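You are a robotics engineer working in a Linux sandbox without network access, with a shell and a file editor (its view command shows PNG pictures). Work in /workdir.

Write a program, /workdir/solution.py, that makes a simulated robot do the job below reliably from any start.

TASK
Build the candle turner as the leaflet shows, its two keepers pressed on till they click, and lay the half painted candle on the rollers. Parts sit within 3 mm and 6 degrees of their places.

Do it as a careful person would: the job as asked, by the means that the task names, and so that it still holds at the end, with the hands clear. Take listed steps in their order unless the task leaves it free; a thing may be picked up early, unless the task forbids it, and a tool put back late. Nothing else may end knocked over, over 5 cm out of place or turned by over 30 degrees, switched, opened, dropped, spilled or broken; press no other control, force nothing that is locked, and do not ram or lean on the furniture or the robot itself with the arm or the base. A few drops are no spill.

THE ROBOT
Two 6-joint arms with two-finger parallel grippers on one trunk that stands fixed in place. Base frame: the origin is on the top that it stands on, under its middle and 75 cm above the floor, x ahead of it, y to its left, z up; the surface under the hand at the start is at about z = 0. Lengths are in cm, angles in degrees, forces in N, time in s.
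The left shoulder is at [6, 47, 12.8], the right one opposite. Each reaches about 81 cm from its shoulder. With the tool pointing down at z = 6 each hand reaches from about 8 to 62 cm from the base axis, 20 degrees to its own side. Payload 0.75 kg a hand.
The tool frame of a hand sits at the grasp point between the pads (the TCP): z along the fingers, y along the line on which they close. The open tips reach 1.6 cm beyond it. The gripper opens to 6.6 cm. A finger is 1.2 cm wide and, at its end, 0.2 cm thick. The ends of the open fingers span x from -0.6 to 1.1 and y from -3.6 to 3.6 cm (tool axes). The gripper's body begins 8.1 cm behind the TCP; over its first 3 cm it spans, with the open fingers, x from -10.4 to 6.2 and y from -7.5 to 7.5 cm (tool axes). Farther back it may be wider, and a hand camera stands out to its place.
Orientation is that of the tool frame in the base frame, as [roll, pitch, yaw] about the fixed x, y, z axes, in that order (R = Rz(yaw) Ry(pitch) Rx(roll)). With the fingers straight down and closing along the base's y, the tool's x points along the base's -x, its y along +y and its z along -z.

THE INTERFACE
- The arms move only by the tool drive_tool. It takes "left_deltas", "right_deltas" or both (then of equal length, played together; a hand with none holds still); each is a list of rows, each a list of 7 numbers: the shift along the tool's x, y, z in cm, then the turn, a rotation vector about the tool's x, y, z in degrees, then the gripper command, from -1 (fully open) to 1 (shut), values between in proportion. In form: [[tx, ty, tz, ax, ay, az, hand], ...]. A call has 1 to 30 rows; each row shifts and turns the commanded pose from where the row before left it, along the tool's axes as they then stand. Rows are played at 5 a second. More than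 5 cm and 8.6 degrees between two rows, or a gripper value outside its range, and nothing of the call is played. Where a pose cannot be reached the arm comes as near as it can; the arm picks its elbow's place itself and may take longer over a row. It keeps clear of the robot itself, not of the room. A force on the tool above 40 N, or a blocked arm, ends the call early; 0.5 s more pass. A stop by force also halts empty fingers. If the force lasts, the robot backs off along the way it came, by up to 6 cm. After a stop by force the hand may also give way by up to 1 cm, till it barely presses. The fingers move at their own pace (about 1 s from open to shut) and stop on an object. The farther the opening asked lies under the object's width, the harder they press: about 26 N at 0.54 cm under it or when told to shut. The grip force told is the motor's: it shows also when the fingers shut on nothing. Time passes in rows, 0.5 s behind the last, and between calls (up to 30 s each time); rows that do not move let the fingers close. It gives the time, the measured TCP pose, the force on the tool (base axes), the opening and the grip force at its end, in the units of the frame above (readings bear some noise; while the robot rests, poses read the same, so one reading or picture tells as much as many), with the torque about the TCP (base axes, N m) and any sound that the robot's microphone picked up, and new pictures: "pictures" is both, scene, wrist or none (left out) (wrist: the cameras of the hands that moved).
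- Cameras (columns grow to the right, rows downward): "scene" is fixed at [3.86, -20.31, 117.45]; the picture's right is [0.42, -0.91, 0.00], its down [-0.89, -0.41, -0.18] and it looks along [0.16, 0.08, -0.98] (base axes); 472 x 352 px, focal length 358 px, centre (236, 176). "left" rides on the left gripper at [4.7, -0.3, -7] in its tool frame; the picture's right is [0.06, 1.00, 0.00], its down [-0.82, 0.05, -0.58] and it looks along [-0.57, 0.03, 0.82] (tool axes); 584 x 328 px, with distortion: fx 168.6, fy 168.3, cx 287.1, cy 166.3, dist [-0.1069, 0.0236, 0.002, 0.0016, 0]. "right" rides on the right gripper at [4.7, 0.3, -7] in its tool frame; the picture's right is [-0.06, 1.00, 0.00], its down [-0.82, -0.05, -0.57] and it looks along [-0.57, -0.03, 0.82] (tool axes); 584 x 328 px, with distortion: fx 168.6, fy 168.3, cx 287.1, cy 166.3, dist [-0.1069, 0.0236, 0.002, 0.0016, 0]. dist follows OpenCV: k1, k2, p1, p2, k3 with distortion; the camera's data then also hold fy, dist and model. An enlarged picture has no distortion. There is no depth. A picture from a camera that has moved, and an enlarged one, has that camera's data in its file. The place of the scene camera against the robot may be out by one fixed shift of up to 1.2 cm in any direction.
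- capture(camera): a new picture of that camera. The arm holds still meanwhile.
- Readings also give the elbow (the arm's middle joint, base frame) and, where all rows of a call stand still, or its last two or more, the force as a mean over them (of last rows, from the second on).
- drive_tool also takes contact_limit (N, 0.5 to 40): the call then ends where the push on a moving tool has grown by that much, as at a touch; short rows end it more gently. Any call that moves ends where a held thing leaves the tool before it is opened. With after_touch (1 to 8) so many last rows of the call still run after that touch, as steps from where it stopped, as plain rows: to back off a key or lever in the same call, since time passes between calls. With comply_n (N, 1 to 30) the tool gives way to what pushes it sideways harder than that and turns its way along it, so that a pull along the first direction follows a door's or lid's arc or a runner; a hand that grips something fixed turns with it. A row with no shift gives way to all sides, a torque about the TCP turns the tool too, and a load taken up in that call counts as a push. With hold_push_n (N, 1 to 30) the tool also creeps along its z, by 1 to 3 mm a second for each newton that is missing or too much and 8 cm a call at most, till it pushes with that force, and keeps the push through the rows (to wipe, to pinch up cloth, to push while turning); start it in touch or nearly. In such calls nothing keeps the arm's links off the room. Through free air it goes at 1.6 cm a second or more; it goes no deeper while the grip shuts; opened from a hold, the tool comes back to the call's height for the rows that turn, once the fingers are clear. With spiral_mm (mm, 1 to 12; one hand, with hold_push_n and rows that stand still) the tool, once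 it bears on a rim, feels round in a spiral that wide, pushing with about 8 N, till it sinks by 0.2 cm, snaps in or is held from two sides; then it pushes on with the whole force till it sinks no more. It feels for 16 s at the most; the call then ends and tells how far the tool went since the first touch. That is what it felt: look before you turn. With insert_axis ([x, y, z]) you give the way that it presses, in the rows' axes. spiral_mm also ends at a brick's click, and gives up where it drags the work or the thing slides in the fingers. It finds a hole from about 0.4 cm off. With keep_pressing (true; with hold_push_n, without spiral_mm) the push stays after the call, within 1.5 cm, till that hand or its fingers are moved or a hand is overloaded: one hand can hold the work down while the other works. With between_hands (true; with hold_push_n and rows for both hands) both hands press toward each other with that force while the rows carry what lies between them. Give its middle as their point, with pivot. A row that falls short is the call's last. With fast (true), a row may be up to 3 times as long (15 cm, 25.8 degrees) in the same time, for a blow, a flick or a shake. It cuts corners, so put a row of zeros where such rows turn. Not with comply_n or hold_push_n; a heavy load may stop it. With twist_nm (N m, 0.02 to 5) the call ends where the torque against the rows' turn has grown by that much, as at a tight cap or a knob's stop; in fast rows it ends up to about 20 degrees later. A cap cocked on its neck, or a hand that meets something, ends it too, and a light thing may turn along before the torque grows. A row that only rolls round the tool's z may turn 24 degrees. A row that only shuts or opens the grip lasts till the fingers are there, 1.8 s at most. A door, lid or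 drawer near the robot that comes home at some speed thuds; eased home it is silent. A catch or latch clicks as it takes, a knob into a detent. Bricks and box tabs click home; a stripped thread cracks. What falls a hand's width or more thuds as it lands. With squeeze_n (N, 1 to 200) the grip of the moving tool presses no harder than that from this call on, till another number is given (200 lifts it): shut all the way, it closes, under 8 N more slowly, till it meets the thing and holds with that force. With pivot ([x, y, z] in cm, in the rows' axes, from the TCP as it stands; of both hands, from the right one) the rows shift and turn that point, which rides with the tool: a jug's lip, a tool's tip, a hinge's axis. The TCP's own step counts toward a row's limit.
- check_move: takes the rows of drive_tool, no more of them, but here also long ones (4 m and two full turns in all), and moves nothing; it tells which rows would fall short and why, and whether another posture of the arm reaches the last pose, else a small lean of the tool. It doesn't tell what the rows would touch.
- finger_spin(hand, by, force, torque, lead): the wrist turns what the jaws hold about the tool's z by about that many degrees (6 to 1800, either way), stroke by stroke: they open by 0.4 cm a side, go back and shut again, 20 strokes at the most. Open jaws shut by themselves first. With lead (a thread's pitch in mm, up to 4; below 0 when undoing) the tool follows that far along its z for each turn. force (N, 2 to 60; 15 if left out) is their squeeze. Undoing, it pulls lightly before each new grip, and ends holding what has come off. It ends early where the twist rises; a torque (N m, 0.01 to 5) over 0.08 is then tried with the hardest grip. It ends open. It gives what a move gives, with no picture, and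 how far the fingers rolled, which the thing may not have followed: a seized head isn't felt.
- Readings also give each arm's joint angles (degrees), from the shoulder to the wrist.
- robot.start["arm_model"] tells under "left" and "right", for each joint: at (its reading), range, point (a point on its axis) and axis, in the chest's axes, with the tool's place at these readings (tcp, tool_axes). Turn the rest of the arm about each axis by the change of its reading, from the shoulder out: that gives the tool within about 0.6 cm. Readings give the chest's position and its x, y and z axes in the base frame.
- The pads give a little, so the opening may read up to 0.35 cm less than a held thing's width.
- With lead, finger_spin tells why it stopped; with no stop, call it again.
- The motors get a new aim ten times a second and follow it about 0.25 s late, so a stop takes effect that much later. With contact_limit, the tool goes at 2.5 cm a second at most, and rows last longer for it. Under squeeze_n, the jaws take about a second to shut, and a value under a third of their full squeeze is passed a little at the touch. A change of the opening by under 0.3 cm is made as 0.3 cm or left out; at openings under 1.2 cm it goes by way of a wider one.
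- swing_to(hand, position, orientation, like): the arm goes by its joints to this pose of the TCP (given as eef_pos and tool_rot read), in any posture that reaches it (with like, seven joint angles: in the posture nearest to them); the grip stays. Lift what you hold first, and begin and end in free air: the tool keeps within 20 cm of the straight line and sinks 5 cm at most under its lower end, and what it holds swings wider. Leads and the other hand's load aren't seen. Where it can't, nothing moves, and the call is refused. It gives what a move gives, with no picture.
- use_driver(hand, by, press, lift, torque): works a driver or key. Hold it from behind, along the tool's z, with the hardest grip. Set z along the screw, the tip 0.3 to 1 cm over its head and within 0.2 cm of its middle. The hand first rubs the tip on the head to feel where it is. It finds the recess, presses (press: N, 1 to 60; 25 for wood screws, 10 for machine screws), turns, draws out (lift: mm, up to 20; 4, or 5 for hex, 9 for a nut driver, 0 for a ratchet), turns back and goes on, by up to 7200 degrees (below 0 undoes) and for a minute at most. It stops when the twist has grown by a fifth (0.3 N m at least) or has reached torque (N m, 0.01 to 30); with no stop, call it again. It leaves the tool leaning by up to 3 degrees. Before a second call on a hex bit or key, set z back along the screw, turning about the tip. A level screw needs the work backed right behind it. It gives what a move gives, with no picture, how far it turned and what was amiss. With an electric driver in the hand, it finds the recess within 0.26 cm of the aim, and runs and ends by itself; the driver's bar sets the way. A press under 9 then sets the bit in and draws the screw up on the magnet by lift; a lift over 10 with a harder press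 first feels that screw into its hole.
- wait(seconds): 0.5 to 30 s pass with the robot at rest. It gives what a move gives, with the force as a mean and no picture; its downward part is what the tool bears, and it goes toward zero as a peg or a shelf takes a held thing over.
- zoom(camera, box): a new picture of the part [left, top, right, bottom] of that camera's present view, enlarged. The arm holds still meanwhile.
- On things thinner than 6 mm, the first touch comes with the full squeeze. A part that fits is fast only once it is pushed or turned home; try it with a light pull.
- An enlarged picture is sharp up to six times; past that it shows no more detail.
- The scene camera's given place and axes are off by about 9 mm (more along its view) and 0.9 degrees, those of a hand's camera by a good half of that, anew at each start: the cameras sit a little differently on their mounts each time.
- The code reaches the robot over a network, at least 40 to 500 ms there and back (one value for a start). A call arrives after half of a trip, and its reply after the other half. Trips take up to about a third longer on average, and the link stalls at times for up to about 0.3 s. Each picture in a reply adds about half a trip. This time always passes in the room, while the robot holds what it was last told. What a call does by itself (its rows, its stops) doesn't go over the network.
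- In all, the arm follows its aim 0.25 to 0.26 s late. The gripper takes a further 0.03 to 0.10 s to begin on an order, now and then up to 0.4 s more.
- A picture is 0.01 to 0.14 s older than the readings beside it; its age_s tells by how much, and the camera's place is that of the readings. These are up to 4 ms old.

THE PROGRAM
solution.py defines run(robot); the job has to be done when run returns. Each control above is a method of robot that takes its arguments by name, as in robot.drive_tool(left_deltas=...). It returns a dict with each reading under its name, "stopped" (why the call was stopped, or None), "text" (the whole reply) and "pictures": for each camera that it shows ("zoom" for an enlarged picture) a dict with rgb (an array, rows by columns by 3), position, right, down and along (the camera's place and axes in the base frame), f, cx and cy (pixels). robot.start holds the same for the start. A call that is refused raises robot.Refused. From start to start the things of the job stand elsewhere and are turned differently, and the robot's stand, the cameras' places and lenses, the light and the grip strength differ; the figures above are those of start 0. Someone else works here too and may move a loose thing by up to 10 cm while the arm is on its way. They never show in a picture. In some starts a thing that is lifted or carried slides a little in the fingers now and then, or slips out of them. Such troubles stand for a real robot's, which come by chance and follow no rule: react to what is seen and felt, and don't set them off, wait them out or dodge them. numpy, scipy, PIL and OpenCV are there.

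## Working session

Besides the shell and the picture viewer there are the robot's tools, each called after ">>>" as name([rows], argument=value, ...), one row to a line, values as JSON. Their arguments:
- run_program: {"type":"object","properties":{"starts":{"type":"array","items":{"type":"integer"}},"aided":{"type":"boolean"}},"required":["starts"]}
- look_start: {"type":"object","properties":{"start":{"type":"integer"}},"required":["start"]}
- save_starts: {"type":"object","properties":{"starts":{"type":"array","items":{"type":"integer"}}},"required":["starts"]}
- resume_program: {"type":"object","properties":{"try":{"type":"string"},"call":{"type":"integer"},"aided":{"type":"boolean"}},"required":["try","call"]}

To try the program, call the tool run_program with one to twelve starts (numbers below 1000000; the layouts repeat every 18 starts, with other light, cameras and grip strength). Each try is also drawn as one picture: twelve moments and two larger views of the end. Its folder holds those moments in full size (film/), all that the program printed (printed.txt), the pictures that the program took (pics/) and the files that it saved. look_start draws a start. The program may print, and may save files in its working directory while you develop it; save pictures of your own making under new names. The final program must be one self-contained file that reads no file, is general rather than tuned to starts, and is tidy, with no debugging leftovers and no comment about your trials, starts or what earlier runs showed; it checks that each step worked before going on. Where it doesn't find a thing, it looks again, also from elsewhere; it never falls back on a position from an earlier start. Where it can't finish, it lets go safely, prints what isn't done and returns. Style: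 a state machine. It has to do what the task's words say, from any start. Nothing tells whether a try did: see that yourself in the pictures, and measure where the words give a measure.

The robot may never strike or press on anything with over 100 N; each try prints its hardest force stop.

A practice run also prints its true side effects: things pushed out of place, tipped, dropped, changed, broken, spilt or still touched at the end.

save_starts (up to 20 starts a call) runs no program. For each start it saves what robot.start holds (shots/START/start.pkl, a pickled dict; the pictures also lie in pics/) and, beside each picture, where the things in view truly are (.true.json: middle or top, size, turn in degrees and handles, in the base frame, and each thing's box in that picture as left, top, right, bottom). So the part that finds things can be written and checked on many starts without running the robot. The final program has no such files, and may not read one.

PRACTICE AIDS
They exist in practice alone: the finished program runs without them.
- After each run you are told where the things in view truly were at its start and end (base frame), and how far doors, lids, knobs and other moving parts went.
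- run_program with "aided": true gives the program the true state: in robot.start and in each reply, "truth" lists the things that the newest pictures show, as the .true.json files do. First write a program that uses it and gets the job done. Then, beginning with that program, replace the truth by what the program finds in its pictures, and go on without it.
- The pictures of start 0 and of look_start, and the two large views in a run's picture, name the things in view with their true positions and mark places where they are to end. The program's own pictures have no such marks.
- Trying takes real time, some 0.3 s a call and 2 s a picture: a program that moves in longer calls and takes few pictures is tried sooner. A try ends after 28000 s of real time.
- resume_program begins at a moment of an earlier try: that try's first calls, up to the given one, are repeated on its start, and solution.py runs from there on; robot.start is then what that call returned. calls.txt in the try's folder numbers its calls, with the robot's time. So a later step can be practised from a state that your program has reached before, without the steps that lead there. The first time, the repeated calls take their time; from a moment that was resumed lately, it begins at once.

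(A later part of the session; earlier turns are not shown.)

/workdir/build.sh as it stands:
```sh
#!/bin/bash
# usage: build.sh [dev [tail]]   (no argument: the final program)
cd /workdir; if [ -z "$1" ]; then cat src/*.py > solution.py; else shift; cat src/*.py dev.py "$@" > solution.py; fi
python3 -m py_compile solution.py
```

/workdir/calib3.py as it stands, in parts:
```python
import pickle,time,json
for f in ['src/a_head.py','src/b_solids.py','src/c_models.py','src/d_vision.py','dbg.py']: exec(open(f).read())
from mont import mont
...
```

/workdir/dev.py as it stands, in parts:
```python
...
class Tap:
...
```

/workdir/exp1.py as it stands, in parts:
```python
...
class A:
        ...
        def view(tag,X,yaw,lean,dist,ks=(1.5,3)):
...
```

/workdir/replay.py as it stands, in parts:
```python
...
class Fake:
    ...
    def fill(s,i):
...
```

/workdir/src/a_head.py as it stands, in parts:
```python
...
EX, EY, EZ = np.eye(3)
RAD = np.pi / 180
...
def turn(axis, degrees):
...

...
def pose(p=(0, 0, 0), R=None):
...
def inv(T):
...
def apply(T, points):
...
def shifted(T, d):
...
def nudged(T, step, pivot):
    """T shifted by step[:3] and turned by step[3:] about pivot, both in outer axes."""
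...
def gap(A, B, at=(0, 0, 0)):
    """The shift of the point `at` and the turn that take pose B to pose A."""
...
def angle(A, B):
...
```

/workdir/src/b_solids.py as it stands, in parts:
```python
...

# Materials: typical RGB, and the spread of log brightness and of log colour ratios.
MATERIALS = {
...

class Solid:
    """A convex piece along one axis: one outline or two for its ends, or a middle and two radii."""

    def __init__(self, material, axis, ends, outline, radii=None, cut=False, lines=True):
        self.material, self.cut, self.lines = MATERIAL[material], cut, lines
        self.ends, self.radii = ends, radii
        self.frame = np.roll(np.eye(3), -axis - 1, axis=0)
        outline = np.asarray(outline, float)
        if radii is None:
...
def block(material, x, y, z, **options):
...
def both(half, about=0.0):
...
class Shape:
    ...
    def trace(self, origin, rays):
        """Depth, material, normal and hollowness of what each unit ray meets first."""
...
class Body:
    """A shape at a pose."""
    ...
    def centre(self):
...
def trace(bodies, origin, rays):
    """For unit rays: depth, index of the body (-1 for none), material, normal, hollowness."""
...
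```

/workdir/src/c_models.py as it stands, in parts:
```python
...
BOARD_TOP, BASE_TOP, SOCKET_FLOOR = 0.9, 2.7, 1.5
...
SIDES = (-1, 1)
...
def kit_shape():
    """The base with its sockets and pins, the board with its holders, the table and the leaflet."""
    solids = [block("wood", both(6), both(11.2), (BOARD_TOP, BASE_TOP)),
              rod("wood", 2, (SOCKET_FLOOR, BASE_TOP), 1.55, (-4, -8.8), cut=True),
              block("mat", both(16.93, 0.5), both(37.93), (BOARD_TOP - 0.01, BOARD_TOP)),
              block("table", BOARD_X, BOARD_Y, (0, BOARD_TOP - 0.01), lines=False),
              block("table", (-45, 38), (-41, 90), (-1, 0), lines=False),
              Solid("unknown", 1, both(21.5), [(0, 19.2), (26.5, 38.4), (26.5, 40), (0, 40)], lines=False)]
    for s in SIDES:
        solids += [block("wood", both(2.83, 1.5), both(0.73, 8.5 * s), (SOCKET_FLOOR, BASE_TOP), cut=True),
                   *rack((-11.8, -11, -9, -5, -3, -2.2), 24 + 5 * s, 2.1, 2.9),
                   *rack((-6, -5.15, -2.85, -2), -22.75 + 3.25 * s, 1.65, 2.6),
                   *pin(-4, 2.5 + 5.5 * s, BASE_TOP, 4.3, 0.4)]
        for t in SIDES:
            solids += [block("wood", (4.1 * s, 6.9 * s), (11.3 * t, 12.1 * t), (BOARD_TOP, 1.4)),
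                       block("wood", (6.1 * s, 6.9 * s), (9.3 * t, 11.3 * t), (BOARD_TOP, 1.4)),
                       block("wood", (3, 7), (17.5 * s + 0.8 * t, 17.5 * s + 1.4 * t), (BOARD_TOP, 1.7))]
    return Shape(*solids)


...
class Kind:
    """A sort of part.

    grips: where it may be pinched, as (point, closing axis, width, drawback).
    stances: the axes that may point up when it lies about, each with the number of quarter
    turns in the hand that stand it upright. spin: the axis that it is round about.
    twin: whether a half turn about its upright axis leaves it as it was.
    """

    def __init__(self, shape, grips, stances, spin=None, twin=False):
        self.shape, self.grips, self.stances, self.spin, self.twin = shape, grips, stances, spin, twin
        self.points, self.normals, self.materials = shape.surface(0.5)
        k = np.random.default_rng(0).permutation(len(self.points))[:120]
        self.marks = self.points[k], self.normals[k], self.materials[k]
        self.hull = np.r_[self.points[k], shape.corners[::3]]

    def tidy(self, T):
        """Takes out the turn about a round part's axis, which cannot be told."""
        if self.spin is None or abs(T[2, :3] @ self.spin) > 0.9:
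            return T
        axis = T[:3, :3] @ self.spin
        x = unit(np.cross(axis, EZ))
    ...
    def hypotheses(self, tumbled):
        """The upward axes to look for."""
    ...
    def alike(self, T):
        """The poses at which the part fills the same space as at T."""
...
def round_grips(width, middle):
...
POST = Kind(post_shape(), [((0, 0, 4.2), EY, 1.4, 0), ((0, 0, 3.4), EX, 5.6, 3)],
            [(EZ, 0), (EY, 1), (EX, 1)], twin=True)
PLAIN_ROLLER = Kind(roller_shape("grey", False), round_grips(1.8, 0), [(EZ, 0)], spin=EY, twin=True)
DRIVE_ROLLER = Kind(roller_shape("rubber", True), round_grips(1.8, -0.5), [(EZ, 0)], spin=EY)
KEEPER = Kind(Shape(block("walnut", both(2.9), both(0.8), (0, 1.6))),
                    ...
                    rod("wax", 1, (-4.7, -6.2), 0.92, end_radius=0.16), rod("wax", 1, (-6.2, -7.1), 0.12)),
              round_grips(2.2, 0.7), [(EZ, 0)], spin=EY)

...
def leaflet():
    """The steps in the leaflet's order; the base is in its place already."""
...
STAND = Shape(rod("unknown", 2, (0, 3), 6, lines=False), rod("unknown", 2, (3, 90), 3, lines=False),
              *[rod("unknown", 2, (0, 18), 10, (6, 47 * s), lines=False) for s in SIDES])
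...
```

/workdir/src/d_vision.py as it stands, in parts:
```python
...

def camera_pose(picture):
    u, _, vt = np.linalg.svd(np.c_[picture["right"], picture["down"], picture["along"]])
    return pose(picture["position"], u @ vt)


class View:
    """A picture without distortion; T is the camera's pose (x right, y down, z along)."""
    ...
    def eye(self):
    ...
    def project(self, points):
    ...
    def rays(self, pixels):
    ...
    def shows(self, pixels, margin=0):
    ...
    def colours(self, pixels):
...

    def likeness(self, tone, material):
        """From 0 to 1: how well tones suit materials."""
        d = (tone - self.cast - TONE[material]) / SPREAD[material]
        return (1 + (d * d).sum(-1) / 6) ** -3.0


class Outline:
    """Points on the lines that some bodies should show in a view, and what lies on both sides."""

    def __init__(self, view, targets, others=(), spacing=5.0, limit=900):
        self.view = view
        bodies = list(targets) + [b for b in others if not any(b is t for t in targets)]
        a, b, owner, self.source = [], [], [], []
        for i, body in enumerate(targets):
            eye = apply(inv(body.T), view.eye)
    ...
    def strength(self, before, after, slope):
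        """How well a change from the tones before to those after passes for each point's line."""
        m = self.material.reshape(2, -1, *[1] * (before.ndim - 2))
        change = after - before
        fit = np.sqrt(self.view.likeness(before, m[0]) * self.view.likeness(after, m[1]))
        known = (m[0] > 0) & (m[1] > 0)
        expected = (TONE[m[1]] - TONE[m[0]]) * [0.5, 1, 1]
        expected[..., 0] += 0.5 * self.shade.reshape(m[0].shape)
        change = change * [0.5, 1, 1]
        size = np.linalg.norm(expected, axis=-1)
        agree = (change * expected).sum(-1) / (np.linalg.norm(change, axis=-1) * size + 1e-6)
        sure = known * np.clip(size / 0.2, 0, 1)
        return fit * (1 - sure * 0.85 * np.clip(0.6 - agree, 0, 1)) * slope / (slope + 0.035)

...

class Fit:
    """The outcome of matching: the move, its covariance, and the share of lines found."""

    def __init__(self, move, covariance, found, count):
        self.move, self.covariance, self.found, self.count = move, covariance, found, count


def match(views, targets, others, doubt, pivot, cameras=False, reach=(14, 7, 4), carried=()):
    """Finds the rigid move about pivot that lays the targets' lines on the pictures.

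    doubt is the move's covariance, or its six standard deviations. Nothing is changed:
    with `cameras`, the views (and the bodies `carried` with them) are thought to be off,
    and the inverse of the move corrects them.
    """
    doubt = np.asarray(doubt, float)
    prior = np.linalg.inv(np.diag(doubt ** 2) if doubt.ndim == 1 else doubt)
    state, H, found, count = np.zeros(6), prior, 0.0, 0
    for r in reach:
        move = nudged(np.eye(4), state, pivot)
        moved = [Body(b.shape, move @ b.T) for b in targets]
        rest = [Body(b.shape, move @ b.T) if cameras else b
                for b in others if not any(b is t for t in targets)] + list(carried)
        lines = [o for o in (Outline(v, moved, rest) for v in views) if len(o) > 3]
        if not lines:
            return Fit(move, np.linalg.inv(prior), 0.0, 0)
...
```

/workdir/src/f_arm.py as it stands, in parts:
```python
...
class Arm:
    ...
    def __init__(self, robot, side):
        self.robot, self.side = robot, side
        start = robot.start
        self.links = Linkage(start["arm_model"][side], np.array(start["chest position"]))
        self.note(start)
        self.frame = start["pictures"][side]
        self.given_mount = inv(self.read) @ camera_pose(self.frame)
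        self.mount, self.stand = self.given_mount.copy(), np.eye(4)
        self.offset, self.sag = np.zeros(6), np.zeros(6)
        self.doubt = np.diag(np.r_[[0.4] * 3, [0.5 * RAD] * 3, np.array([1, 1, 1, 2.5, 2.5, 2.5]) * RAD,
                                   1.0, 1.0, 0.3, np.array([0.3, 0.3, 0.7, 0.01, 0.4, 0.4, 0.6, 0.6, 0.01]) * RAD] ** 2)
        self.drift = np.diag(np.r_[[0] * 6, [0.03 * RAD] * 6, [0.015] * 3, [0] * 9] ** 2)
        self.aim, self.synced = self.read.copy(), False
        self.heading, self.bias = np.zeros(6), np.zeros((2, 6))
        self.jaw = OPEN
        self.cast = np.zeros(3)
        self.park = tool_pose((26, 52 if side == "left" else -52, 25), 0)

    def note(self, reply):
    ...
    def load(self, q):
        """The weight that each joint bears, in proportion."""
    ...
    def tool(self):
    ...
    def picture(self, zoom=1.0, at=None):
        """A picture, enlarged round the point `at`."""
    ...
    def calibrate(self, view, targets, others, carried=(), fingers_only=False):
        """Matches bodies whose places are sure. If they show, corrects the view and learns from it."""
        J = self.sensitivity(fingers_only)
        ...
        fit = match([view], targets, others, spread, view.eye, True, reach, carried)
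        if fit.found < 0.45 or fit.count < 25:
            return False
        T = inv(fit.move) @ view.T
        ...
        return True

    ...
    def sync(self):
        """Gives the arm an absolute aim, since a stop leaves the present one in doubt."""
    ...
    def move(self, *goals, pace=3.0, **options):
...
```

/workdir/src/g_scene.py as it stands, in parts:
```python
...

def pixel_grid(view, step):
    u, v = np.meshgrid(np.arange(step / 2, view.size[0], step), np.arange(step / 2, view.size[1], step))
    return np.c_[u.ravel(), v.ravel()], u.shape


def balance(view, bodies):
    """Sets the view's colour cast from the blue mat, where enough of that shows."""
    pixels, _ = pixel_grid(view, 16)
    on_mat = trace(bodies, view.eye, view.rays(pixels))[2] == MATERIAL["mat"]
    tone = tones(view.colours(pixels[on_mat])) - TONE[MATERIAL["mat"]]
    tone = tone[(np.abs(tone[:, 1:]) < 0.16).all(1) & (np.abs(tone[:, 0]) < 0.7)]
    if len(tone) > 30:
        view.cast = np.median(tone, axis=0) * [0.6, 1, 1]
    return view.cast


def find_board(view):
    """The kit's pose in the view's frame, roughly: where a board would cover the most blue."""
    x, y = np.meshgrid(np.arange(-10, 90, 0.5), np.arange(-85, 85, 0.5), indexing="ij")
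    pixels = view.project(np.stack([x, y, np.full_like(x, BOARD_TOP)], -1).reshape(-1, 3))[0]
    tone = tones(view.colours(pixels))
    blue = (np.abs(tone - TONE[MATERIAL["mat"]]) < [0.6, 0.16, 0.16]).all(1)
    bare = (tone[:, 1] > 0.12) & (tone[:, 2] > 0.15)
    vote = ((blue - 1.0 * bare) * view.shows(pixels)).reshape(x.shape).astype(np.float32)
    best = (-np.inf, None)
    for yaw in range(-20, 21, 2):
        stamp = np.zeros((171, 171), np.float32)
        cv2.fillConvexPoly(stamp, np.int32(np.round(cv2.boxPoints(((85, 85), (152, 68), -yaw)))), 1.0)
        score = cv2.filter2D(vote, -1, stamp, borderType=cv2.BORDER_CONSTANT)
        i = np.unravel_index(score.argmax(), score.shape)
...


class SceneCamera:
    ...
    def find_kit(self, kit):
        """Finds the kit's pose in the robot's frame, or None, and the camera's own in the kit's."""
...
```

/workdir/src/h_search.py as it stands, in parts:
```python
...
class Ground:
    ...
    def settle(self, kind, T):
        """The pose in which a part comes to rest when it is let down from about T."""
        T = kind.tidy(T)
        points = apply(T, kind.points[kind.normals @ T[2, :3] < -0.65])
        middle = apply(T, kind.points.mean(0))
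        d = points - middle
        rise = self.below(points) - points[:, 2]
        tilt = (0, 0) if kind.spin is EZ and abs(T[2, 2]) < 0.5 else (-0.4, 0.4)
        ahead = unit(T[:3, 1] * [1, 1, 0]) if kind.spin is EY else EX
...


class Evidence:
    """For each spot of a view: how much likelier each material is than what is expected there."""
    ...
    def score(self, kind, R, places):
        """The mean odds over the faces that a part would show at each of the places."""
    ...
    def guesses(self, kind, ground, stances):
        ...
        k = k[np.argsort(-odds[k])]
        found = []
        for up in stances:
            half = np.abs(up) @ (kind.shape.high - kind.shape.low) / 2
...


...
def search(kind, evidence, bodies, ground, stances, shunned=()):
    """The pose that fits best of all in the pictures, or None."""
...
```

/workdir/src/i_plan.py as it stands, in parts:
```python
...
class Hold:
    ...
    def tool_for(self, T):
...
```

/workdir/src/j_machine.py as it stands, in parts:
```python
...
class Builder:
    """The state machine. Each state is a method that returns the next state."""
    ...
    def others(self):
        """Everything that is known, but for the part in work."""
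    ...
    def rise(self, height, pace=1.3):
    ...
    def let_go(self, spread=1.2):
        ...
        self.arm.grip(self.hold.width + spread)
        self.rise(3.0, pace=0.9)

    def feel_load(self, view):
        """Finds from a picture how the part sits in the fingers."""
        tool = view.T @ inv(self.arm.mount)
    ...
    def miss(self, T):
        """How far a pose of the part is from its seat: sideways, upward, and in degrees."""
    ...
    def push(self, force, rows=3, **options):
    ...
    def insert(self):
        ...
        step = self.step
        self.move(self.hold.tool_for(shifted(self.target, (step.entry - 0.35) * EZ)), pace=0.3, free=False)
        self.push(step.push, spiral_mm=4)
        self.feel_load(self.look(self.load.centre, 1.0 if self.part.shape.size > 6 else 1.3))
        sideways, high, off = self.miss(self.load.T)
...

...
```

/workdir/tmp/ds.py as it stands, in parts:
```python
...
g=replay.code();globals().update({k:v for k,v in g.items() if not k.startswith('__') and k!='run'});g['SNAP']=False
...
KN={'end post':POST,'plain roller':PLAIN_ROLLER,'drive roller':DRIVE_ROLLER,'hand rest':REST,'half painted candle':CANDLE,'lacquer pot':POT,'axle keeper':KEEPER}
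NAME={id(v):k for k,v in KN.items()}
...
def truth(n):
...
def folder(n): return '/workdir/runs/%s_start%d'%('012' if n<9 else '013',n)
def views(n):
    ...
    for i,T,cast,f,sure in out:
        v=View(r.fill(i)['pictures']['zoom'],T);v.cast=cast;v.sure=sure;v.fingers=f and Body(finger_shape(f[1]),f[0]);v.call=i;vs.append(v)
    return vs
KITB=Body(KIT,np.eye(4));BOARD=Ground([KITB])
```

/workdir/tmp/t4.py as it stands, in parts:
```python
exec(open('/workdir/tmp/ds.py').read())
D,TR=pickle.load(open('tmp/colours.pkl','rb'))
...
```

```bash
cd /workdir && cp -r src tmp/src_v1 && python3 - <<'EOF'
import re
p='src/b_solids.py';s=open(p).read()
a=s.index('# Materials:');b=s.index('class Solid:')
s=s[:a]+'''# Materials: their RGB in the shade, in plain light and in glare, and how much their hue varies.
MATERIALS = {
    "unknown": ((0, 0, 0), (128, 128, 128), (255, 255, 255), 1.0),
    "mat": ((58, 66, 78), (105, 122, 144), (140, 160, 187), 0.035),
    "table": ((90, 65, 43), (186, 144, 101), (247, 205, 156), 0.06),
    "wood": ((72, 53, 35), (227, 181, 128), (253, 244, 192), 0.07),
    "walnut": ((42, 27, 18), (119, 83, 61), (163, 121, 97), 0.06),
    "felt": ((66, 68, 55), (134, 144, 125), (190, 198, 179), 0.035),
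    "pink": ((85, 35, 47), (222, 93, 125), (253, 175, 205), 0.11),
    "lid": ((150, 138, 127), (235, 232, 227), (255, 255, 255), 0.04),
    "wax": ((135, 128, 128), (228, 221, 220), (255, 255, 255), 0.04),
    "mint": ((112, 148, 141), (188, 237, 229), (238, 255, 255), 0.055),
    "grey": ((88, 88, 89), (160, 160, 162), (200, 201, 203), 0.035),
    "rubber": ((30, 29, 29), (66, 65, 65), (92, 90, 90), 0.04),
    "steel": ((95, 85, 77), (177, 169, 166), (255, 255, 255), 0.09),
    "finger": ((12, 11, 11), (41, 39, 37), (100, 96, 94), 0.06),
}
MATERIAL = {name: i for i, name in enumerate(MATERIALS)}


def tones(rgb):
    """Log brightness and two log colour ratios."""
    v = np.log(np.asarray(rgb, np.float32) + 8)
    return np.stack([v.mean(-1), v[..., 0] - v[..., 1], v[..., 1] - v[..., 2]], -1)


def ramp(shades):
    """For each hundredth of log brightness: how unusual it is for a material, and the hue there."""
    level, t = np.arange(600) / 100, tones(shades)
    beyond = np.abs(level - np.clip(level, t[0, 0], t[2, 0])) / 0.12
    return np.c_[np.interp(level, t[:, 0], (1.2, 0, 1.0)) + beyond,
                 np.interp(level, t[:, 0], t[:, 1]), np.interp(level, t[:, 0], t[:, 2])]


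TONE = tones([m[1] for m in MATERIALS.values()])
RAMP = np.array([ramp(m[:3]) for m in MATERIALS.values()], np.float32)
SPREAD = np.array([m[3] for m in MATERIALS.values()], np.float32)


'''+s[b:]
open(p,'w').write(s)
p='src/d_vision.py';s=open(p).read()
a=s.index('    def likeness(');b=s.index('class Outline:')
s=s[:a]+'''    def likeness(self, tone, material, slack=1.0):
        """From 0 to 1: how well tones suit materials."""
        usual = RAMP[material, (tone[..., 0] * 100).astype(int)]
        hue = ((tone[..., 1:] - self.cast - usual[..., 1:]) ** 2).sum(-1) / SPREAD[material] ** 2
        return (1 + (hue + usual[..., 0] ** 2) / (6 * slack ** 2)) ** -3.0


'''+s[b:]
s=s.replace("self.cast = np.zeros(3)","self.cast = np.zeros(2)")
s=s.replace("self.view.likeness(before, m[0]) * self.view.likeness(after, m[1])","self.view.likeness(before, m[0], SLACK) * self.view.likeness(after, m[1], SLACK)")
s=s.replace("\n\ndef camera_pose","\nSLACK = 2.0\n\n\ndef camera_pose",1)
open(p,'w').write(s)
p='src/g_scene.py';s=open(p).read()
s=s.replace('''    tone = tone[(np.abs(tone[:, 1:]) < 0.16).all(1) & (np.abs(tone[:, 0]) < 0.7)]
    if len(tone) > 30:
        view.cast = np.median(tone, axis=0) * [0.6, 1, 1]''','''    tone = tone[(np.abs(tone) < [0.5, 0.13, 0.11]).all(1)]
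    if len(tone) > 30:
        view.cast = 0.8 * np.median(tone[:, 1:], axis=0)''')
s=s.replace("[0.6, 0.16, 0.16]","[0.6, 0.13, 0.11]").replace("np.zeros(3)\n\n    def picture","np.zeros(2)\n\n    def picture")
open(p,'w').write(s)
p='src/f_arm.py';s=open(p).read()
s=s.replace("self.cast = np.zeros(3)","self.cast = np.zeros(2)")
open(p,'w').write(s)
p='tmp/ds.py';s=open(p).read()
s=s.replace("v.cast=cast;v.sure","balance(v,[KITB]);v.sure")
s+='''TR=pickle.load(open('/workdir/tmp/colours.pkl','rb'))[1]
def world(n): return [(KN[k],T) for k,T in TR[n]]
'''
open(p,'w').write(s)
EOF
cat > tmp/t5.py <<'EOF'
exec(open('/workdir/tmp/ds.py').read())
# edge-fit quality against slack: perturb the true pose, refit from one view, report the error and found
rng=np.random.default_rng(0)
data=[(n,views(n)) for n in range(0,18,2)]
for sl in (1.3,2.0,3.0):
    g['SLACK']=sl;rng=np.random.default_rng(0);res={}
    for n,vs in data:
        W=[Body(k.shape,T) for k,T in world(n)]
        for (k,T),b in zip(world(n),W):
            for v in vs[6:]:
                uv,z=v.project(b.centre)
                if not v.sure or not v.shows(uv,40)[0] or z[0]>28 or trace([v.fingers],v.eye,v.rays(uv))[1][0]>=0: continue
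                T0=nudged(T,np.r_[rng.normal(0,.35,2),0,0,0,rng.normal(0,3*RAD)],b.centre)
                bb=Body(k.shape,T0);o=[KITB,v.fingers]+[x for x in W if x is not b]
                f=match([v],[bb],o,[.5,.5,.05,.01,.01,.08],bb.centre,reach=(12,7,4))
                T1=shifted(T,[6,0,0] if b.centre[0]<0 else [-4,0,0]);bb1=Body(k.shape,T1);f1=match([v],[bb1],o,[.5,.5,.05,.01,.01,.08],bb1.centre,reach=(12,7,4))
                res.setdefault(NAME[id(k)],[]).append((np.linalg.norm(gap(f.move@T0,T,k.shape.centre)[:2]),f.found,f1.found))
    print('slack',sl)
    for k,r in res.items(): r=np.array(r);print('  %-20s %d err'%(k,len(r)),np.percentile(r[:,0],[50,90,100]),'found',np.percentile(r[:,1],[0,10,50]),'false',np.percentile(r[:,2],[50,90,100]))
EOF
time python3 tmp/t5.py
```

```text
slack 1.3
  end post             27 err [0.05 0.46 0.66] found [0.12 0.25 0.71] false [0.18 0.37 0.71]
  plain roller         18 err [0.04 0.06 0.08] found [0.66 0.68 0.72] false [0.12 0.14 0.18]
  drive roller         9 err [0.06 0.09 0.09] found [0.69 0.7  0.74] false [0.18 0.2  0.21]
  hand rest            12 err [0.1  0.21 0.21] found [0.42 0.52 0.77] false [0.06 0.46 0.67]
  half painted candle  12 err [0.03 0.13 0.14] found [0.7  0.77 0.89] false [0.02 0.03 0.03]
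  lacquer pot          10 err [0.05 0.1  0.2 ] found [0.55 0.73 0.83] false [0.01 0.04 0.05]
  axle keeper          26 err [0.02 0.06 0.27] found [0.67 0.77 0.87] false [0.   0.19 0.25]
slack 2.0
  end post             27 err [0.06 0.41 0.62] found [0.2  0.34 0.78] false [0.22 0.42 0.49]
  plain roller         18 err [0.04 0.06 0.08] found [0.74 0.75 0.8 ] false [0.15 0.21 0.3 ]
  drive roller         9 err [0.08 0.09 0.1 ] found [0.79 0.79 0.83] false [0.23 0.27 0.29]
  hand rest            12 err [0.1  0.21 0.26] found [0.55 0.66 0.79] false [0.1  0.59 0.79]
  half painted candle  12 err [0.03 0.11 0.12] found [0.81 0.86 0.94] false [0.06 0.08 0.09]
  lacquer pot          10 err [0.06 0.1  0.2 ] found [0.61 0.77 0.9 ] false [0.07 0.09 0.14]
  axle keeper          26 err [0.02 0.06 0.29] found [0.85 0.9  0.94] false [0.01 0.25 0.37]
slack 3.0
  end post             27 err [0.06 0.39 0.56] found [0.26 0.38 0.83] false [0.26 0.45 0.56]
  plain roller         18 err [0.04 0.06 0.08] found [0.76 0.8  0.84] false [0.18 0.28 0.36]
  drive roller         9 err [0.08 0.1  0.1 ] found [0.82 0.83 0.87] false [0.32 0.35 0.37]
  hand rest            12 err [0.1  0.21 0.28] found [0.56 0.72 0.81] false [0.15 0.63 0.83]
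  half painted candle  12 err [0.03 0.11 0.11] found [0.86 0.88 0.95] false [0.13 0.16 0.19]
  lacquer pot          10 err [0.06 0.1  0.2 ] found [0.64 0.8  0.93] false [0.08 0.17 0.2 ]
  axle keeper          26 err [0.03 0.05 0.28] found [0.9  0.94 0.97] false [0.04 0.27 0.43]
real	0m11.079s
user	0m11.195s
sys	0m0.211s
```

```bash
cd /workdir && python3 - <<'EOF'
p='src/c_models.py';s=open(p).read()
s=s.replace('''              Solid("unknown", 1, both(21.5), [(0, 19.2), (26.5, 38.4), (26.5, 40), (0, 40)], lines=False)]''','''              Solid("unknown", 1, both(21.5), [(0, 19.2), (26.5, 38.4), (26.5, 40), (0, 40)], lines=False),
              block("unknown", (-9, 17), (44, 80), (0, 0.3), lines=False)]''')
s=s.replace("the table and the leaflet.","the table, leaflet and towel.")
s=s.replace('''    twin: whether a half turn about its upright axis leaves it as it was.
    """

    def __init__(self, shape, grips, stances, spin=None, twin=False):
        self.shape, self.grips, self.stances, self.spin, self.twin = shape, grips, stances, spin, twin
''','''    twin: whether a half turn about its upright axis leaves it as it was.
    beds: where the board's holders and the turner would take it.
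    """

    def __init__(self, shape, grips, stances, spin=None, twin=False, beds=()):
        self.shape, self.grips, self.stances, self.spin, self.twin = shape, grips, stances, spin, twin
        self.beds = [pose(p) for p in beds]
''')
s=s.replace("[(EZ, 0), (EY, 1), (EX, 1)], twin=True)\nPLAIN","[(EZ, 0), (EY, 1), (EX, 1)], twin=True, beds=[(5, 17.5 * s, BOARD_TOP) for s in SIDES])\nPLAIN")
s=s.replace('''round_grips(1.8, 0), [(EZ, 0)], spin=EY, twin=True)''','''round_grips(1.8, 0), [(EZ, 0)], spin=EY, twin=True,
                    beds=[(-4, 24, 3)])''')
s=s.replace('''round_grips(1.8, -0.5), [(EZ, 0)], spin=EY)''','''round_grips(1.8, -0.5), [(EZ, 0)], spin=EY, beds=[(-10, 24.5, 3)])''')
s=s.replace('''round_grips(2.2, 0.7), [(EZ, 0)], spin=EY)''','''round_grips(2.2, 0.7), [(EZ, 0)], spin=EY, beds=[(-4, -24.6, 2.75)])''')
s=s.replace("beds: where the board's holders and the turner would take it.","beds: where the board's holders take it.")
open(p,'w').write(s)
p='src/h_search.py';s=open(p).read()
s=s.replace('''        T = kind.tidy(T)
        points = apply(T, kind.points[kind.normals''','''        T = kind.tidy(T)
        for bed in kind.beds:
            d = (T[:3, 3] - bed[:3, 3]) * [1, 0 if kind.spin is EY and abs(T[1, 3] - bed[1, 3]) < 3 else 1, 1]
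            if np.linalg.norm(d) < 0.7 and min(T[2, 2], abs(T[0, 0])) > 0.98:
                return pose([*T[:2, 3], bed[2, 3]], turn(EZ, np.arctan2(T[1, 0], T[0, 0]) / RAD))
        points = apply(T, kind.points[kind.normals''')
s=s.replace('''        found = []
        for up in stances:''','''        found = [(self.score(kind, np.eye(3), T[None, :3, 3])[0] + 0.5, T) for T in kind.beds]
        for up in stances:''')
open(p,'w').write(s)
EOF
cat > tmp/t6.py <<'EOF'
exec(open('/workdir/tmp/ds.py').read())
import time
mode=sys.argv[1];ns=[int(a) for a in sys.argv[2:]] or range(18)
if 'nobed' in mode:
    og=Evidence.guesses
    Evidence.guesses=lambda s,k,*a: og(s,k,*a)[len(k.beds):]
for n in ns:
    B=truth(n)[0];vs=views(n)[:6];W=[KITB,Body(STAND,pose(-B))];t0=time.time()
    ev=[Evidence(v,W) for v in vs];got=[];line=[]
    for st in leaflet():
        k=st.kind;taken=[apply(T,k.shape.centre) for kk,T in got if kk is k and T is not None]
        T=search(k,ev,W+[Body(kk.shape,T) for kk,T in got if T is not None],BOARD,k.hypotheses('tumble' in mode),taken);got.append((k,T))
        if T is None: line.append('MISS '+st.name);continue
        tt=min((t for kk,t in world(n) if kk is k),key=lambda t:np.linalg.norm(gap(t,T,k.shape.centre)[:3]))
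        e=np.linalg.norm(gap(tt,T,k.shape.centre)[:3]);a=min(angle(S,T) for S in k.alike(tt)) if k.spin is None else np.degrees(np.arccos(min(1,(abs if k.twin else float)((T[:3,:3]@k.spin)@(tt[:3,:3]@k.spin)))))
        if e>.4 or a>5: line.append('%s %.1f %.0f'%(st.name,e,a))
    print(n,'%.1fs'%(time.time()-t0),line)
EOF
(OMP_NUM_THREADS=1 python3 tmp/t6.py bed > tmp/o1.txt &  OMP_NUM_THREADS=1 python3 tmp/t6.py nobed_tumble > tmp/o2.txt; wait); cat tmp/o1.txt; echo; cat tmp/o2.txt
```

```text
0 8.3s []
1 8.8s []
2 7.7s []
3 8.0s []
4 8.9s []
5 8.2s []
6 7.4s ['lacquer pot 0.1 10']
7 7.7s []
8 7.4s []
9 8.6s []
10 8.6s []
11 8.2s []
12 10.4s []
13 8.3s []
14 12.2s ['left post 0.1 34', 'drive roller 0.4 3', 'candle 0.9 0']
15 8.8s []
16 8.2s []
17 7.6s []

0 18.3s ['left post 9.7 112', 'left keeper 0.0 90']
1 19.3s ['MISS left post']
2 16.3s ['left keeper 2.4 117']
3 16.8s ['right post 13.4 98', 'right keeper 0.1 90']
4 19.2s ['left post 10.2 101', 'left keeper 2.4 90']
5 18.1s ['left keeper 0.2 90']
6 15.7s ['MISS left post', 'lacquer pot 0.1 10']
7 16.7s ['MISS left post', 'left keeper 0.0 180']
8 17.4s ['right post 0.8 93', 'left post 0.8 93', 'left keeper 0.1 179']
9 18.0s ['left post 5.5 98', 'left keeper 0.1 180']
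10 18.5s ['MISS left post']
11 17.4s ['MISS left post', 'left keeper 0.0 180']
12 24.1s ['right post 4.7 103', 'left post 13.6 47', 'MISS drive roller', 'right keeper 0.1 180', 'MISS left keeper']
13 18.4s ['right keeper 0.1 180']
14 27.6s ['left post 0.2 34', 'MISS drive roller', 'MISS plain roller', 'right keeper 0.0 180']
15 18.8s ['right keeper 0.0 179']
16 18.0s ['right post 16.4 90', 'MISS left post', 'left keeper 0.1 180']
17 17.5s ['MISS drive roller']
```

```bash
cd /workdir && python3 - <<'EOF'
p='src/d_vision.py';s=open(p).read()
s=s.replace("def match(views, targets, others, doubt, pivot, cameras=False, reach=(14, 7, 4), carried=()):","def match(views, targets, others, doubt, pivot, cameras=False, reach=(14, 7, 4), carried=(), guess=None):")
s=s.replace("state, H, found, count = np.zeros(6), prior, 0.0, 0","state, H, found, count = np.zeros(6) if guess is None else guess, prior, 0.0, 0")
s=s.replace('''class Fit:''','''def pixel_grid(view, step):
    u, v = np.meshgrid(np.arange(step / 2, view.size[0], step), np.arange(step / 2, view.size[1], step))
    return np.c_[u.ravel(), v.ravel()], u.shape


def rough_move(view, bodies, doubt):
    """The move about the eye that lays the bodies' blue and wooden faces best on the picture."""
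    rays = view.rays(pixel_grid(view, 14)[0])
    depth, _, material, _, _ = trace(bodies, view.eye, rays)
    blue = material == MATERIAL["mat"]
    k = blue | np.isin(material, [MATERIAL["wood"], MATERIAL["table"]])
    points, sign = rays[k] * depth[k, None], 2.0 * blue[k] - 1
    tone = tones(view.smooth)
    vote = view.likeness(tone, MATERIAL["mat"], SLACK) - view.likeness(tone, MATERIAL["wood"], SLACK)
    vote = np.pad(cv2.GaussianBlur(vote, (0, 0), 3), 1)
    dice, mean, spread = np.random.default_rng(0), np.zeros(6), 3 * doubt
    for count in (1500, 500, 400, 400, 400, 400, 400):
        moves = dice.multivariate_normal(mean, spread, count)
        moved = points @ Rotation.from_rotvec(moves[:, 3:]).as_matrix().transpose(0, 2, 1) + moves[:, None, :3]
        pixels = view.project(moved.reshape(-1, 3) + view.eye)[0]
        u, v = np.clip(pixels + 1.5, 0, view.size + 1).astype(int).T
        votes = vote[v, u].reshape(count, -1)
        score = votes @ sign / (np.abs(votes).sum(1) + 0.05 * len(sign) + 1)
        best = moves[np.argsort(-score + 0.002 * (moves @ np.linalg.inv(doubt) * moves).sum(1))[:40]]
        mean, spread = best.mean(0), 1.3 * np.cov(best.T)
    return mean


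class Fit:''')
s=s.replace("\nSLACK = 2.0\n","\nSLACK = 2.0  # how much wider a colour may stray next to a line than on a plain face\n")
open(p,'w').write(s)
p='src/g_scene.py';s=open(p).read()
a=s.index('def pixel_grid');b=s.index('def balance');s=s[:a]+s[b:]
open(p,'w').write(s)
p='src/f_arm.py';s=open(p).read()
s=s.replace('''        if fit.found < 0.45 or fit.count < 25:
            return False''','''        if fit.found < 0.62 and not fingers_only:
            guess = rough_move(view, others, spread + np.diag([0.2] * 3 + [0.6 * RAD] * 3) ** 2)
            again = match([view], targets, others, spread, view.eye, True, (14, 8, 4), carried, guess)
            fit = again if again.found > fit.found + 0.05 else fit
        if fit.found < 0.5 or fit.count < 25:
            return False''')
s=s.replace("np.array([1, 1, 1, 2.5, 2.5, 2.5]) * RAD,\n                                   1.0, 1.0, 0.3,","np.array([1, 1, 1, 3, 3, 3]) * RAD,\n                                   1.3, 1.3, 0.3,")
open(p,'w').write(s)
EOF
cat > tmp/t7.py <<'EOF'
exec(open('/workdir/tmp/ds.py').read())
import time
# run only the calibration on the logged pictures, in order
for n in map(int,sys.argv[1:]):
    r=replay.Fake(folder(n),15);t=g['_T'][0]=Tap(r);b=Builder(t)
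    for arm in b.arms.values(): arm.sync();arm.move(arm.park)
    kit=b.scene.find_kit(b.kit);b.stand=Body(STAND,inv(kit))
    for a in b.arms.values(): a.stand=inv(kit)
    out=[];first=set();t0=time.time()
    for i,l in enumerate(r.log):
        if l[0]=='zoom' and l[1]['camera']!='scene':
            a=b.arms[l[1]['camera']];p=r.fill(i)['pictures']['zoom'];a.read=camera_pose(p)@inv(a.given_mount);v=View(p,a.tool@a.mount);v.cast=a.cast;T=v.T
            if a.side not in first: first.add(a.side);ok=a.calibrate(v,[a.fingers],[],fingers_only=True);out.append('|')
            else: a.cast=balance(v,b.others()+[a.fingers]);ok=a.calibrate(v,[b.kit],b.others(),[a.fingers])
            out.append('%.2f%s(%.1f,%.0f)'%(g['_last']['fit'].found,'' if ok else 'X',np.linalg.norm(v.T[:3,3]-T[:3,3]),angle(v.T,T)))
    print(n,' '.join(out[:7]),' '.join(out[-7:]),'%.0fs'%(time.time()-t0))
EOF
(OMP_NUM_THREADS=1 python3 tmp/t7.py 0 1 2 3 4 5 6 7 8 > tmp/o1.txt &  OMP_NUM_THREADS=1 python3 tmp/t7.py 9 10 11 12 13 14 15 16 17 > tmp/o2.txt; wait); cat tmp/o1.txt tmp/o2.txt
```

```text
0 | 0.95(0.5,0) 0.79(0.8,2) 0.85(0.2,0) 0.81(0.0,0) 0.76(0.0,0) 0.72(0.0,0) | 0.95(0.5,0) 0.72(0.7,3) 0.79(0.0,0) 0.76(0.0,0) 0.76(0.1,0) 0.74(0.1,0) 1s
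1 | 0.94(0.5,0) 0.79(1.0,1) 0.88(0.0,0) 0.82(0.1,0) 0.76(0.0,0) 0.74(0.0,0) | 0.95(0.6,0) 0.77(1.6,4) 0.78(0.0,0) 0.77(0.1,0) 0.75(0.2,0) 0.78(0.0,0) 1s
2 | 0.91(0.5,0) 0.77(0.8,1) 0.87(0.2,0) 0.81(0.1,0) 0.76(0.1,0) 0.84(0.1,0) | 0.83(0.9,1) 0.75(1.0,2) 0.80(0.2,0) 0.76(0.3,0) 0.72(0.3,0) 0.75(0.3,0) 1s
3 | 0.95(0.8,0) 0.82(1.8,5) 0.86(0.4,0) 0.83(0.1,0) 0.78(0.1,0) 0.87(0.1,0) | 0.95(0.4,0) 0.68(1.3,5) 0.77(0.1,0) 0.69(0.1,0) 0.75(0.1,0) 0.71(0.1,0) 1s
4 | 0.93(0.2,0) 0.77(2.0,3) 0.84(0.1,0) 0.80(0.0,0) 0.74(0.0,0) 0.80(0.0,0) | 0.93(0.8,0) 0.71(1.3,3) 0.71(0.0,0) 0.75(0.1,0) 0.78(0.1,0) 0.70(0.1,0) 1s
5 | 0.93(0.5,0) 0.79(3.0,3) 0.86(0.1,0) 0.80(0.0,0) 0.76(0.1,0) 0.86(0.0,0) | 0.97(0.7,0) 0.77(2.7,2) 0.83(0.3,0) 0.79(0.1,0) 0.77(0.1,0) 0.80(0.1,0) 1s
6 | 0.91(0.8,0) 0.74(0.5,3) 0.83(0.0,0) 0.77(0.0,0) 0.72(0.0,0) 0.67(0.0,0) | 0.94(0.5,0) 0.81(1.2,3) 0.83(0.1,0) 0.75(0.1,0) 0.77(0.1,0) 0.77(0.1,0) 1s
7 | 0.87(0.9,1) 0.76(1.2,3) 0.87(0.5,0) 0.73(0.4,1) 0.72(0.2,0) 0.84(0.2,0) | 0.94(0.2,1) 0.78(0.5,3) 0.79(0.1,0) 0.78(0.1,0) 0.77(0.1,0) 0.73(0.1,0) 1s
8 | 0.94(0.5,0) 0.80(0.8,3) 0.81(0.0,0) 0.81(0.1,0) 0.77(0.1,0) 0.83(0.1,0) | 0.92(0.3,0) 0.74(0.3,4) 0.80(0.1,0) 0.77(0.1,0) 0.76(0.1,0) 0.73(0.1,0) 1s
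9 | 0.84(0.4,1) 0.77(2.4,1) 0.86(0.4,0) 0.80(0.3,1) 0.74(0.3,0) 0.83(0.2,0) 0.94(0.5,0) 0.78(2.4,3) 0.82(0.1,0) 0.77(0.1,0) 0.73(0.0,0) 0.76(0.1,0) 0.78(0.1,0) 1s
10 | 0.92(0.6,0) 0.74(1.7,2) 0.81(0.3,0) 0.81(0.1,0) 0.76(0.0,0) 0.78(0.1,0) | 0.64(0.3,1) 0.75(1.7,1) 0.81(0.3,1) 0.76(0.2,0) 0.78(0.2,0) 0.72(0.1,0) 1s
11 | 0.96(0.6,0) 0.80(1.5,10) 0.84(0.2,0) 0.82(0.1,0) 0.81(0.1,0) 0.85(0.1,0) | 0.94(0.6,0) 0.71(1.4,3) 0.72(0.1,0) 0.67(0.1,0) 0.75(0.0,0) 0.72(0.1,0) 1s
12 | 0.84(0.7,1) 0.77(2.7,5) 0.87(0.8,0) 0.75(0.3,0) 0.75(0.1,0) 0.86(0.1,0) | 0.95(0.3,0) 0.80(2.0,4) 0.82(0.1,0) 0.77(0.0,0) 0.78(0.1,0) 0.75(0.0,0) 1s
13 | 0.93(0.8,0) 0.78(1.0,6) 0.83(0.2,0) 0.79(0.0,0) 0.77(0.1,0) 0.85(0.1,0) | 0.98(1.2,0) 0.79(0.3,2) 0.82(0.0,0) 0.74(0.0,0) 0.78(0.1,0) 0.73(0.1,0) 1s
14 | 0.96(0.7,0) 0.77(1.0,7) 0.85(0.1,0) 0.81(0.1,0) 0.73(0.0,0) 0.74(0.1,0) | 0.95(0.8,1) 0.74(1.5,2) 0.76(0.1,0) 0.75(0.0,0) 0.76(0.0,0) 0.76(0.0,0) 1s
15 | 0.92(0.9,0) 0.77(1.5,3) 0.85(0.1,0) 0.78(0.1,0) 0.73(0.0,0) 0.76(0.1,0) | 0.93(0.5,0) 0.75(2.2,1) 0.79(0.0,0) 0.73(0.1,0) 0.81(0.1,0) 0.76(0.1,0) 1s
16 | 0.95(1.0,0) 0.79(1.0,3) 0.86(0.3,0) 0.81(0.0,0) 0.76(0.1,0) 0.80(0.0,0) | 0.92(0.9,0) 0.76(1.6,5) 0.79(0.1,0) 0.74(0.0,0) 0.76(0.1,0) 0.74(0.1,0) 1s
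17 | 0.98(0.9,1) 0.77(2.4,4) 0.86(0.1,0) 0.83(0.0,0) 0.75(0.1,0) 0.83(0.1,0) | 0.86(0.4,0) 0.80(2.7,4) 0.73(0.3,0) 0.72(0.2,0) 0.75(0.4,0) 0.71(0.3,0) 1s
```

```bash
cd /workdir && python3 - <<'EOF'
p='src/j_machine.py';s=open(p).read()
s=s.replace('''        self.move(self.hold.tool_for(shifted(self.target, (step.entry - 0.35) * EZ)), pace=0.3, free=False)
        self.push(step.push, spiral_mm=4)
''','''        self.move(self.hold.tool_for(shifted(self.target, (step.entry - 0.55) * EZ)), pace=0.3, free=False)
        if self.miss(self.load.T)[1] > step.entry - 0.25:
            self.push(step.push, spiral_mm=4)
        else:
            self.push(step.push, rows=8)
''')
s=s.replace('''        self.rise(3.0, pace=0.9)
''','''        self.rise(3.0, pace=0.9)
        if not self.arm.synced:
            self.arm.sync()
''')
open(p,'w').write(s)
EOF
./build.sh dev
```

```text
(no output)
```

>>> run_program(starts=[0,2,4])

```text
start 0: the program ran to its end; ended at 188 s after 124 calls; force stops 0; side effects: none; picture: runs/014_start0/film.png
truly, at the start (base frame, cm): end post middle [38.0, 1.0, 4.4], turned -90.0 degrees; end post middle [38.0, -34.0, 4.4], turned -90.0 degrees; plain roller middle [29.0, 7.5, 3.0], turned -180.0 degrees; drive roller middle [23.0, 7.1, 3.0], turned 2.0 degrees; hand rest middle [12.1, -28.9, 1.5], turned -79.0 degrees; half painted candle middle [29.0, -41.1, 2.8], turned 0.0 degrees; lacquer pot middle [11.4, -6.9, 1.8], turned -60.0 degrees; axle keeper middle [32.5, 8.0, 1.7], turned -8.0 degrees; axle keeper middle [46.0, -47.0, 1.7], turned -15.0 degrees; tea towel middle [37.2, 45.0, 0.3], its own corners [[48.6, 61.7, 0.1], [48.1, 61.5, 0.3], [48.2, 60.9, 0.4], [48.2, 60.4, 0.6]], 26% lying open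; turner base middle [33.0, -16.5, 2.6], turned -90.0 degrees
truly, at the end (base frame, cm): end post middle [34.5, -7.8, 5.0], turned -90.0 degrees; end post middle [34.6, -25.1, 5.0], turned -90.0 degrees; plain roller middle [35.7, -16.0, 6.7], turned 180.0 degrees; drive roller middle [33.5, -17.7, 6.7], turned 0.0 degrees; hand rest middle [12.1, -28.9, 1.5], turned -79.0 degrees; half painted candle middle [29.0, -41.1, 2.8], turned 0.0 degrees; lacquer pot middle [11.4, -6.9, 1.8], turned -60.0 degrees; axle keeper middle [32.5, 8.0, 1.7], turned -8.0 degrees; axle keeper middle [34.6, -25.3, 8.5], turned -90.0 degrees; tea towel middle [37.2, 45.0, 0.3], its own corners [[48.6, 61.7, 0.1], [48.1, 61.5, 0.3], [48.2, 60.9, 0.4], [48.2, 60.4, 0.6]], 26% lying open; turner base middle [33.1, -16.4, 2.6], turned -90.0 degrees; turner kit board middle [33.5, -16.5, 1.5], turned -90.0 degrees
Not done: right keeper
Not done: left keeper
Not done: hand rest
Not done: lacquer pot
Not done: candle
retries []

start 2: the program ran to its end; ended at 503 s after 355 calls; force stops 0; side effects: turner roller plain on the floor; picture: runs/014_start2/film.png
truly, at the start (base frame, cm): end post middle [43.0, 6.0, 4.4], turned -90.0 degrees; end post middle [43.0, -29.0, 4.4], turned -90.0 degrees; plain roller middle [34.0, 12.5, 3.0], turned -180.0 degrees; drive roller middle [28.0, 12.1, 3.0], turned 2.0 degrees; hand rest middle [11.3, -2.5, 1.5], turned 123.0 degrees; half painted candle middle [34.0, -36.1, 2.8], turned 0.0 degrees; lacquer pot middle [26.0, -2.9, 2.7], turned -64.0 degrees; axle keeper middle [45.9, 19.6, 1.7], turned 121.0 degrees; axle keeper middle [41.4, -41.4, 1.7], turned 93.0 degrees; turner base middle [38.0, -11.5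, 2.6], turned -90.0 degrees; turner kit board middle [38.5, -11.5, 1.5], turned -90.0 degrees; turner leaflet middle [67.0, -11.5, 13.3], turned -90.0 degrees
truly, at the end (base frame, cm): end post middle [39.6, -3.0, 5.0], turned 90.0 degrees; end post middle [34.6, -43.0, 3.8], turned -57.0 degrees; plain roller middle [52.2, -67.8, -74.1], turned 8.0 degrees; drive roller middle [27.6, -38.0, 2.2], turned -142.0 degrees; hand rest middle [34.0, -9.0, 4.2], turned 90.0 degrees; half painted candle middle [39.3, -11.7, 3.8], turned -3.0 degrees; lacquer pot middle [34.1, -20.2, 3.3], turned -113.0 degrees; axle keeper middle [39.6, -3.0, 8.5], turned 90.0 degrees; axle keeper middle [31.6, -45.0, 3.8], turned 123.0 degrees; tea towel middle [42.1, 50.0, 0.3], its own corners [[53.6, 66.7, 0.1], [53.1, 66.5, 0.3], [53.2, 65.9, 0.4], [53.2, 65.4, 0.6]], 26% lying open
Not done: candle
retries ['plain roller:bring', 'plain roller:bring', 'plain roller:bring', 'plain roller:bring', 'plain roller:bring', 'plain roller:bring', 'plain roller:bring', 'plain roller:bring', 'left keeper:find', 'left keeper:bring', 'left keeper:bring', 'candle:prepare']

start 4: the program ran to its end; ended at 272 s after 198 calls; force stops 0; side effects: none; picture: runs/014_start4/film.png
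truly, at the start (base frame, cm): end post middle [43.0, 1.0, 4.4], turned -90.0 degrees; end post middle [43.0, -34.0, 4.4], turned -90.0 degrees; plain roller middle [34.0, 7.5, 3.0], turned -180.0 degrees; drive roller middle [28.0, 7.1, 3.0], turned 2.0 degrees; hand rest middle [24.0, -19.7, 2.4], turned -135.0 degrees; half painted candle middle [34.0, -41.1, 2.8], turned 0.0 degrees; lacquer pot middle [23.3, -4.3, 2.7], turned -70.0 degrees; axle keeper middle [41.2, 10.7, 1.7], turned 139.0 degrees; axle keeper middle [52.5, -40.6, 1.7], turned 160.0 degrees; turner base middle [38.0, -16.5, 2.6], turned -90.0 degrees; turner kit board middle [38.5, -16.5, 1.5], turned -90.0 degrees; turner leaflet middle [67.0, -16.5, 13.3], turned -90.0 degrees
truly, at the end (base frame, cm): end post middle [39.4, -8.3, 5.0], turned -90.0 degrees; end post middle [39.4, -25.3, 5.0], turned -90.0 degrees; plain roller middle [40.5, -16.6, 7.3], turned 70.0 degrees; drive roller middle [38.3, -17.8, 6.6], turned 0.0 degrees; hand rest middle [23.9, -20.0, 2.4], turned -135.0 degrees; half painted candle middle [33.9, -41.3, 2.8], turned 0.0 degrees; lacquer pot middle [23.2, -4.5, 2.7], turned -70.0 degrees; axle keeper middle [41.1, 10.5, 1.7], turned 139.0 degrees; axle keeper middle [52.4, -40.8, 1.7], turned 160.0 degrees; tea towel middle [42.2, 45.0, 0.3], its own corners [[53.6, 61.7, 0.1], [53.1, 61.5, 0.3], [53.2, 60.9, 0.4], [53.2, 60.4, 0.6]], 26% lying open; turner base middle [37.9, -16.8, 2.6], turned -90.0 degrees; turner kit board middle [38.4, -16.8, 1.5], turned -90.0 degrees
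Not done: plain roller
Not done: right keeper
Not done: left keeper
Not done: hand rest
Not done: lacquer pot
Not done: candle
retries ['drive roller:bring', 'drive roller:bring', 'plain roller:bring', 'plain roller:bring', 'plain roller:bring', 'plain roller:bring', 'plain roller:bring', 'plain roller:bring', 'plain roller:bring', 'plain roller:bring']
```

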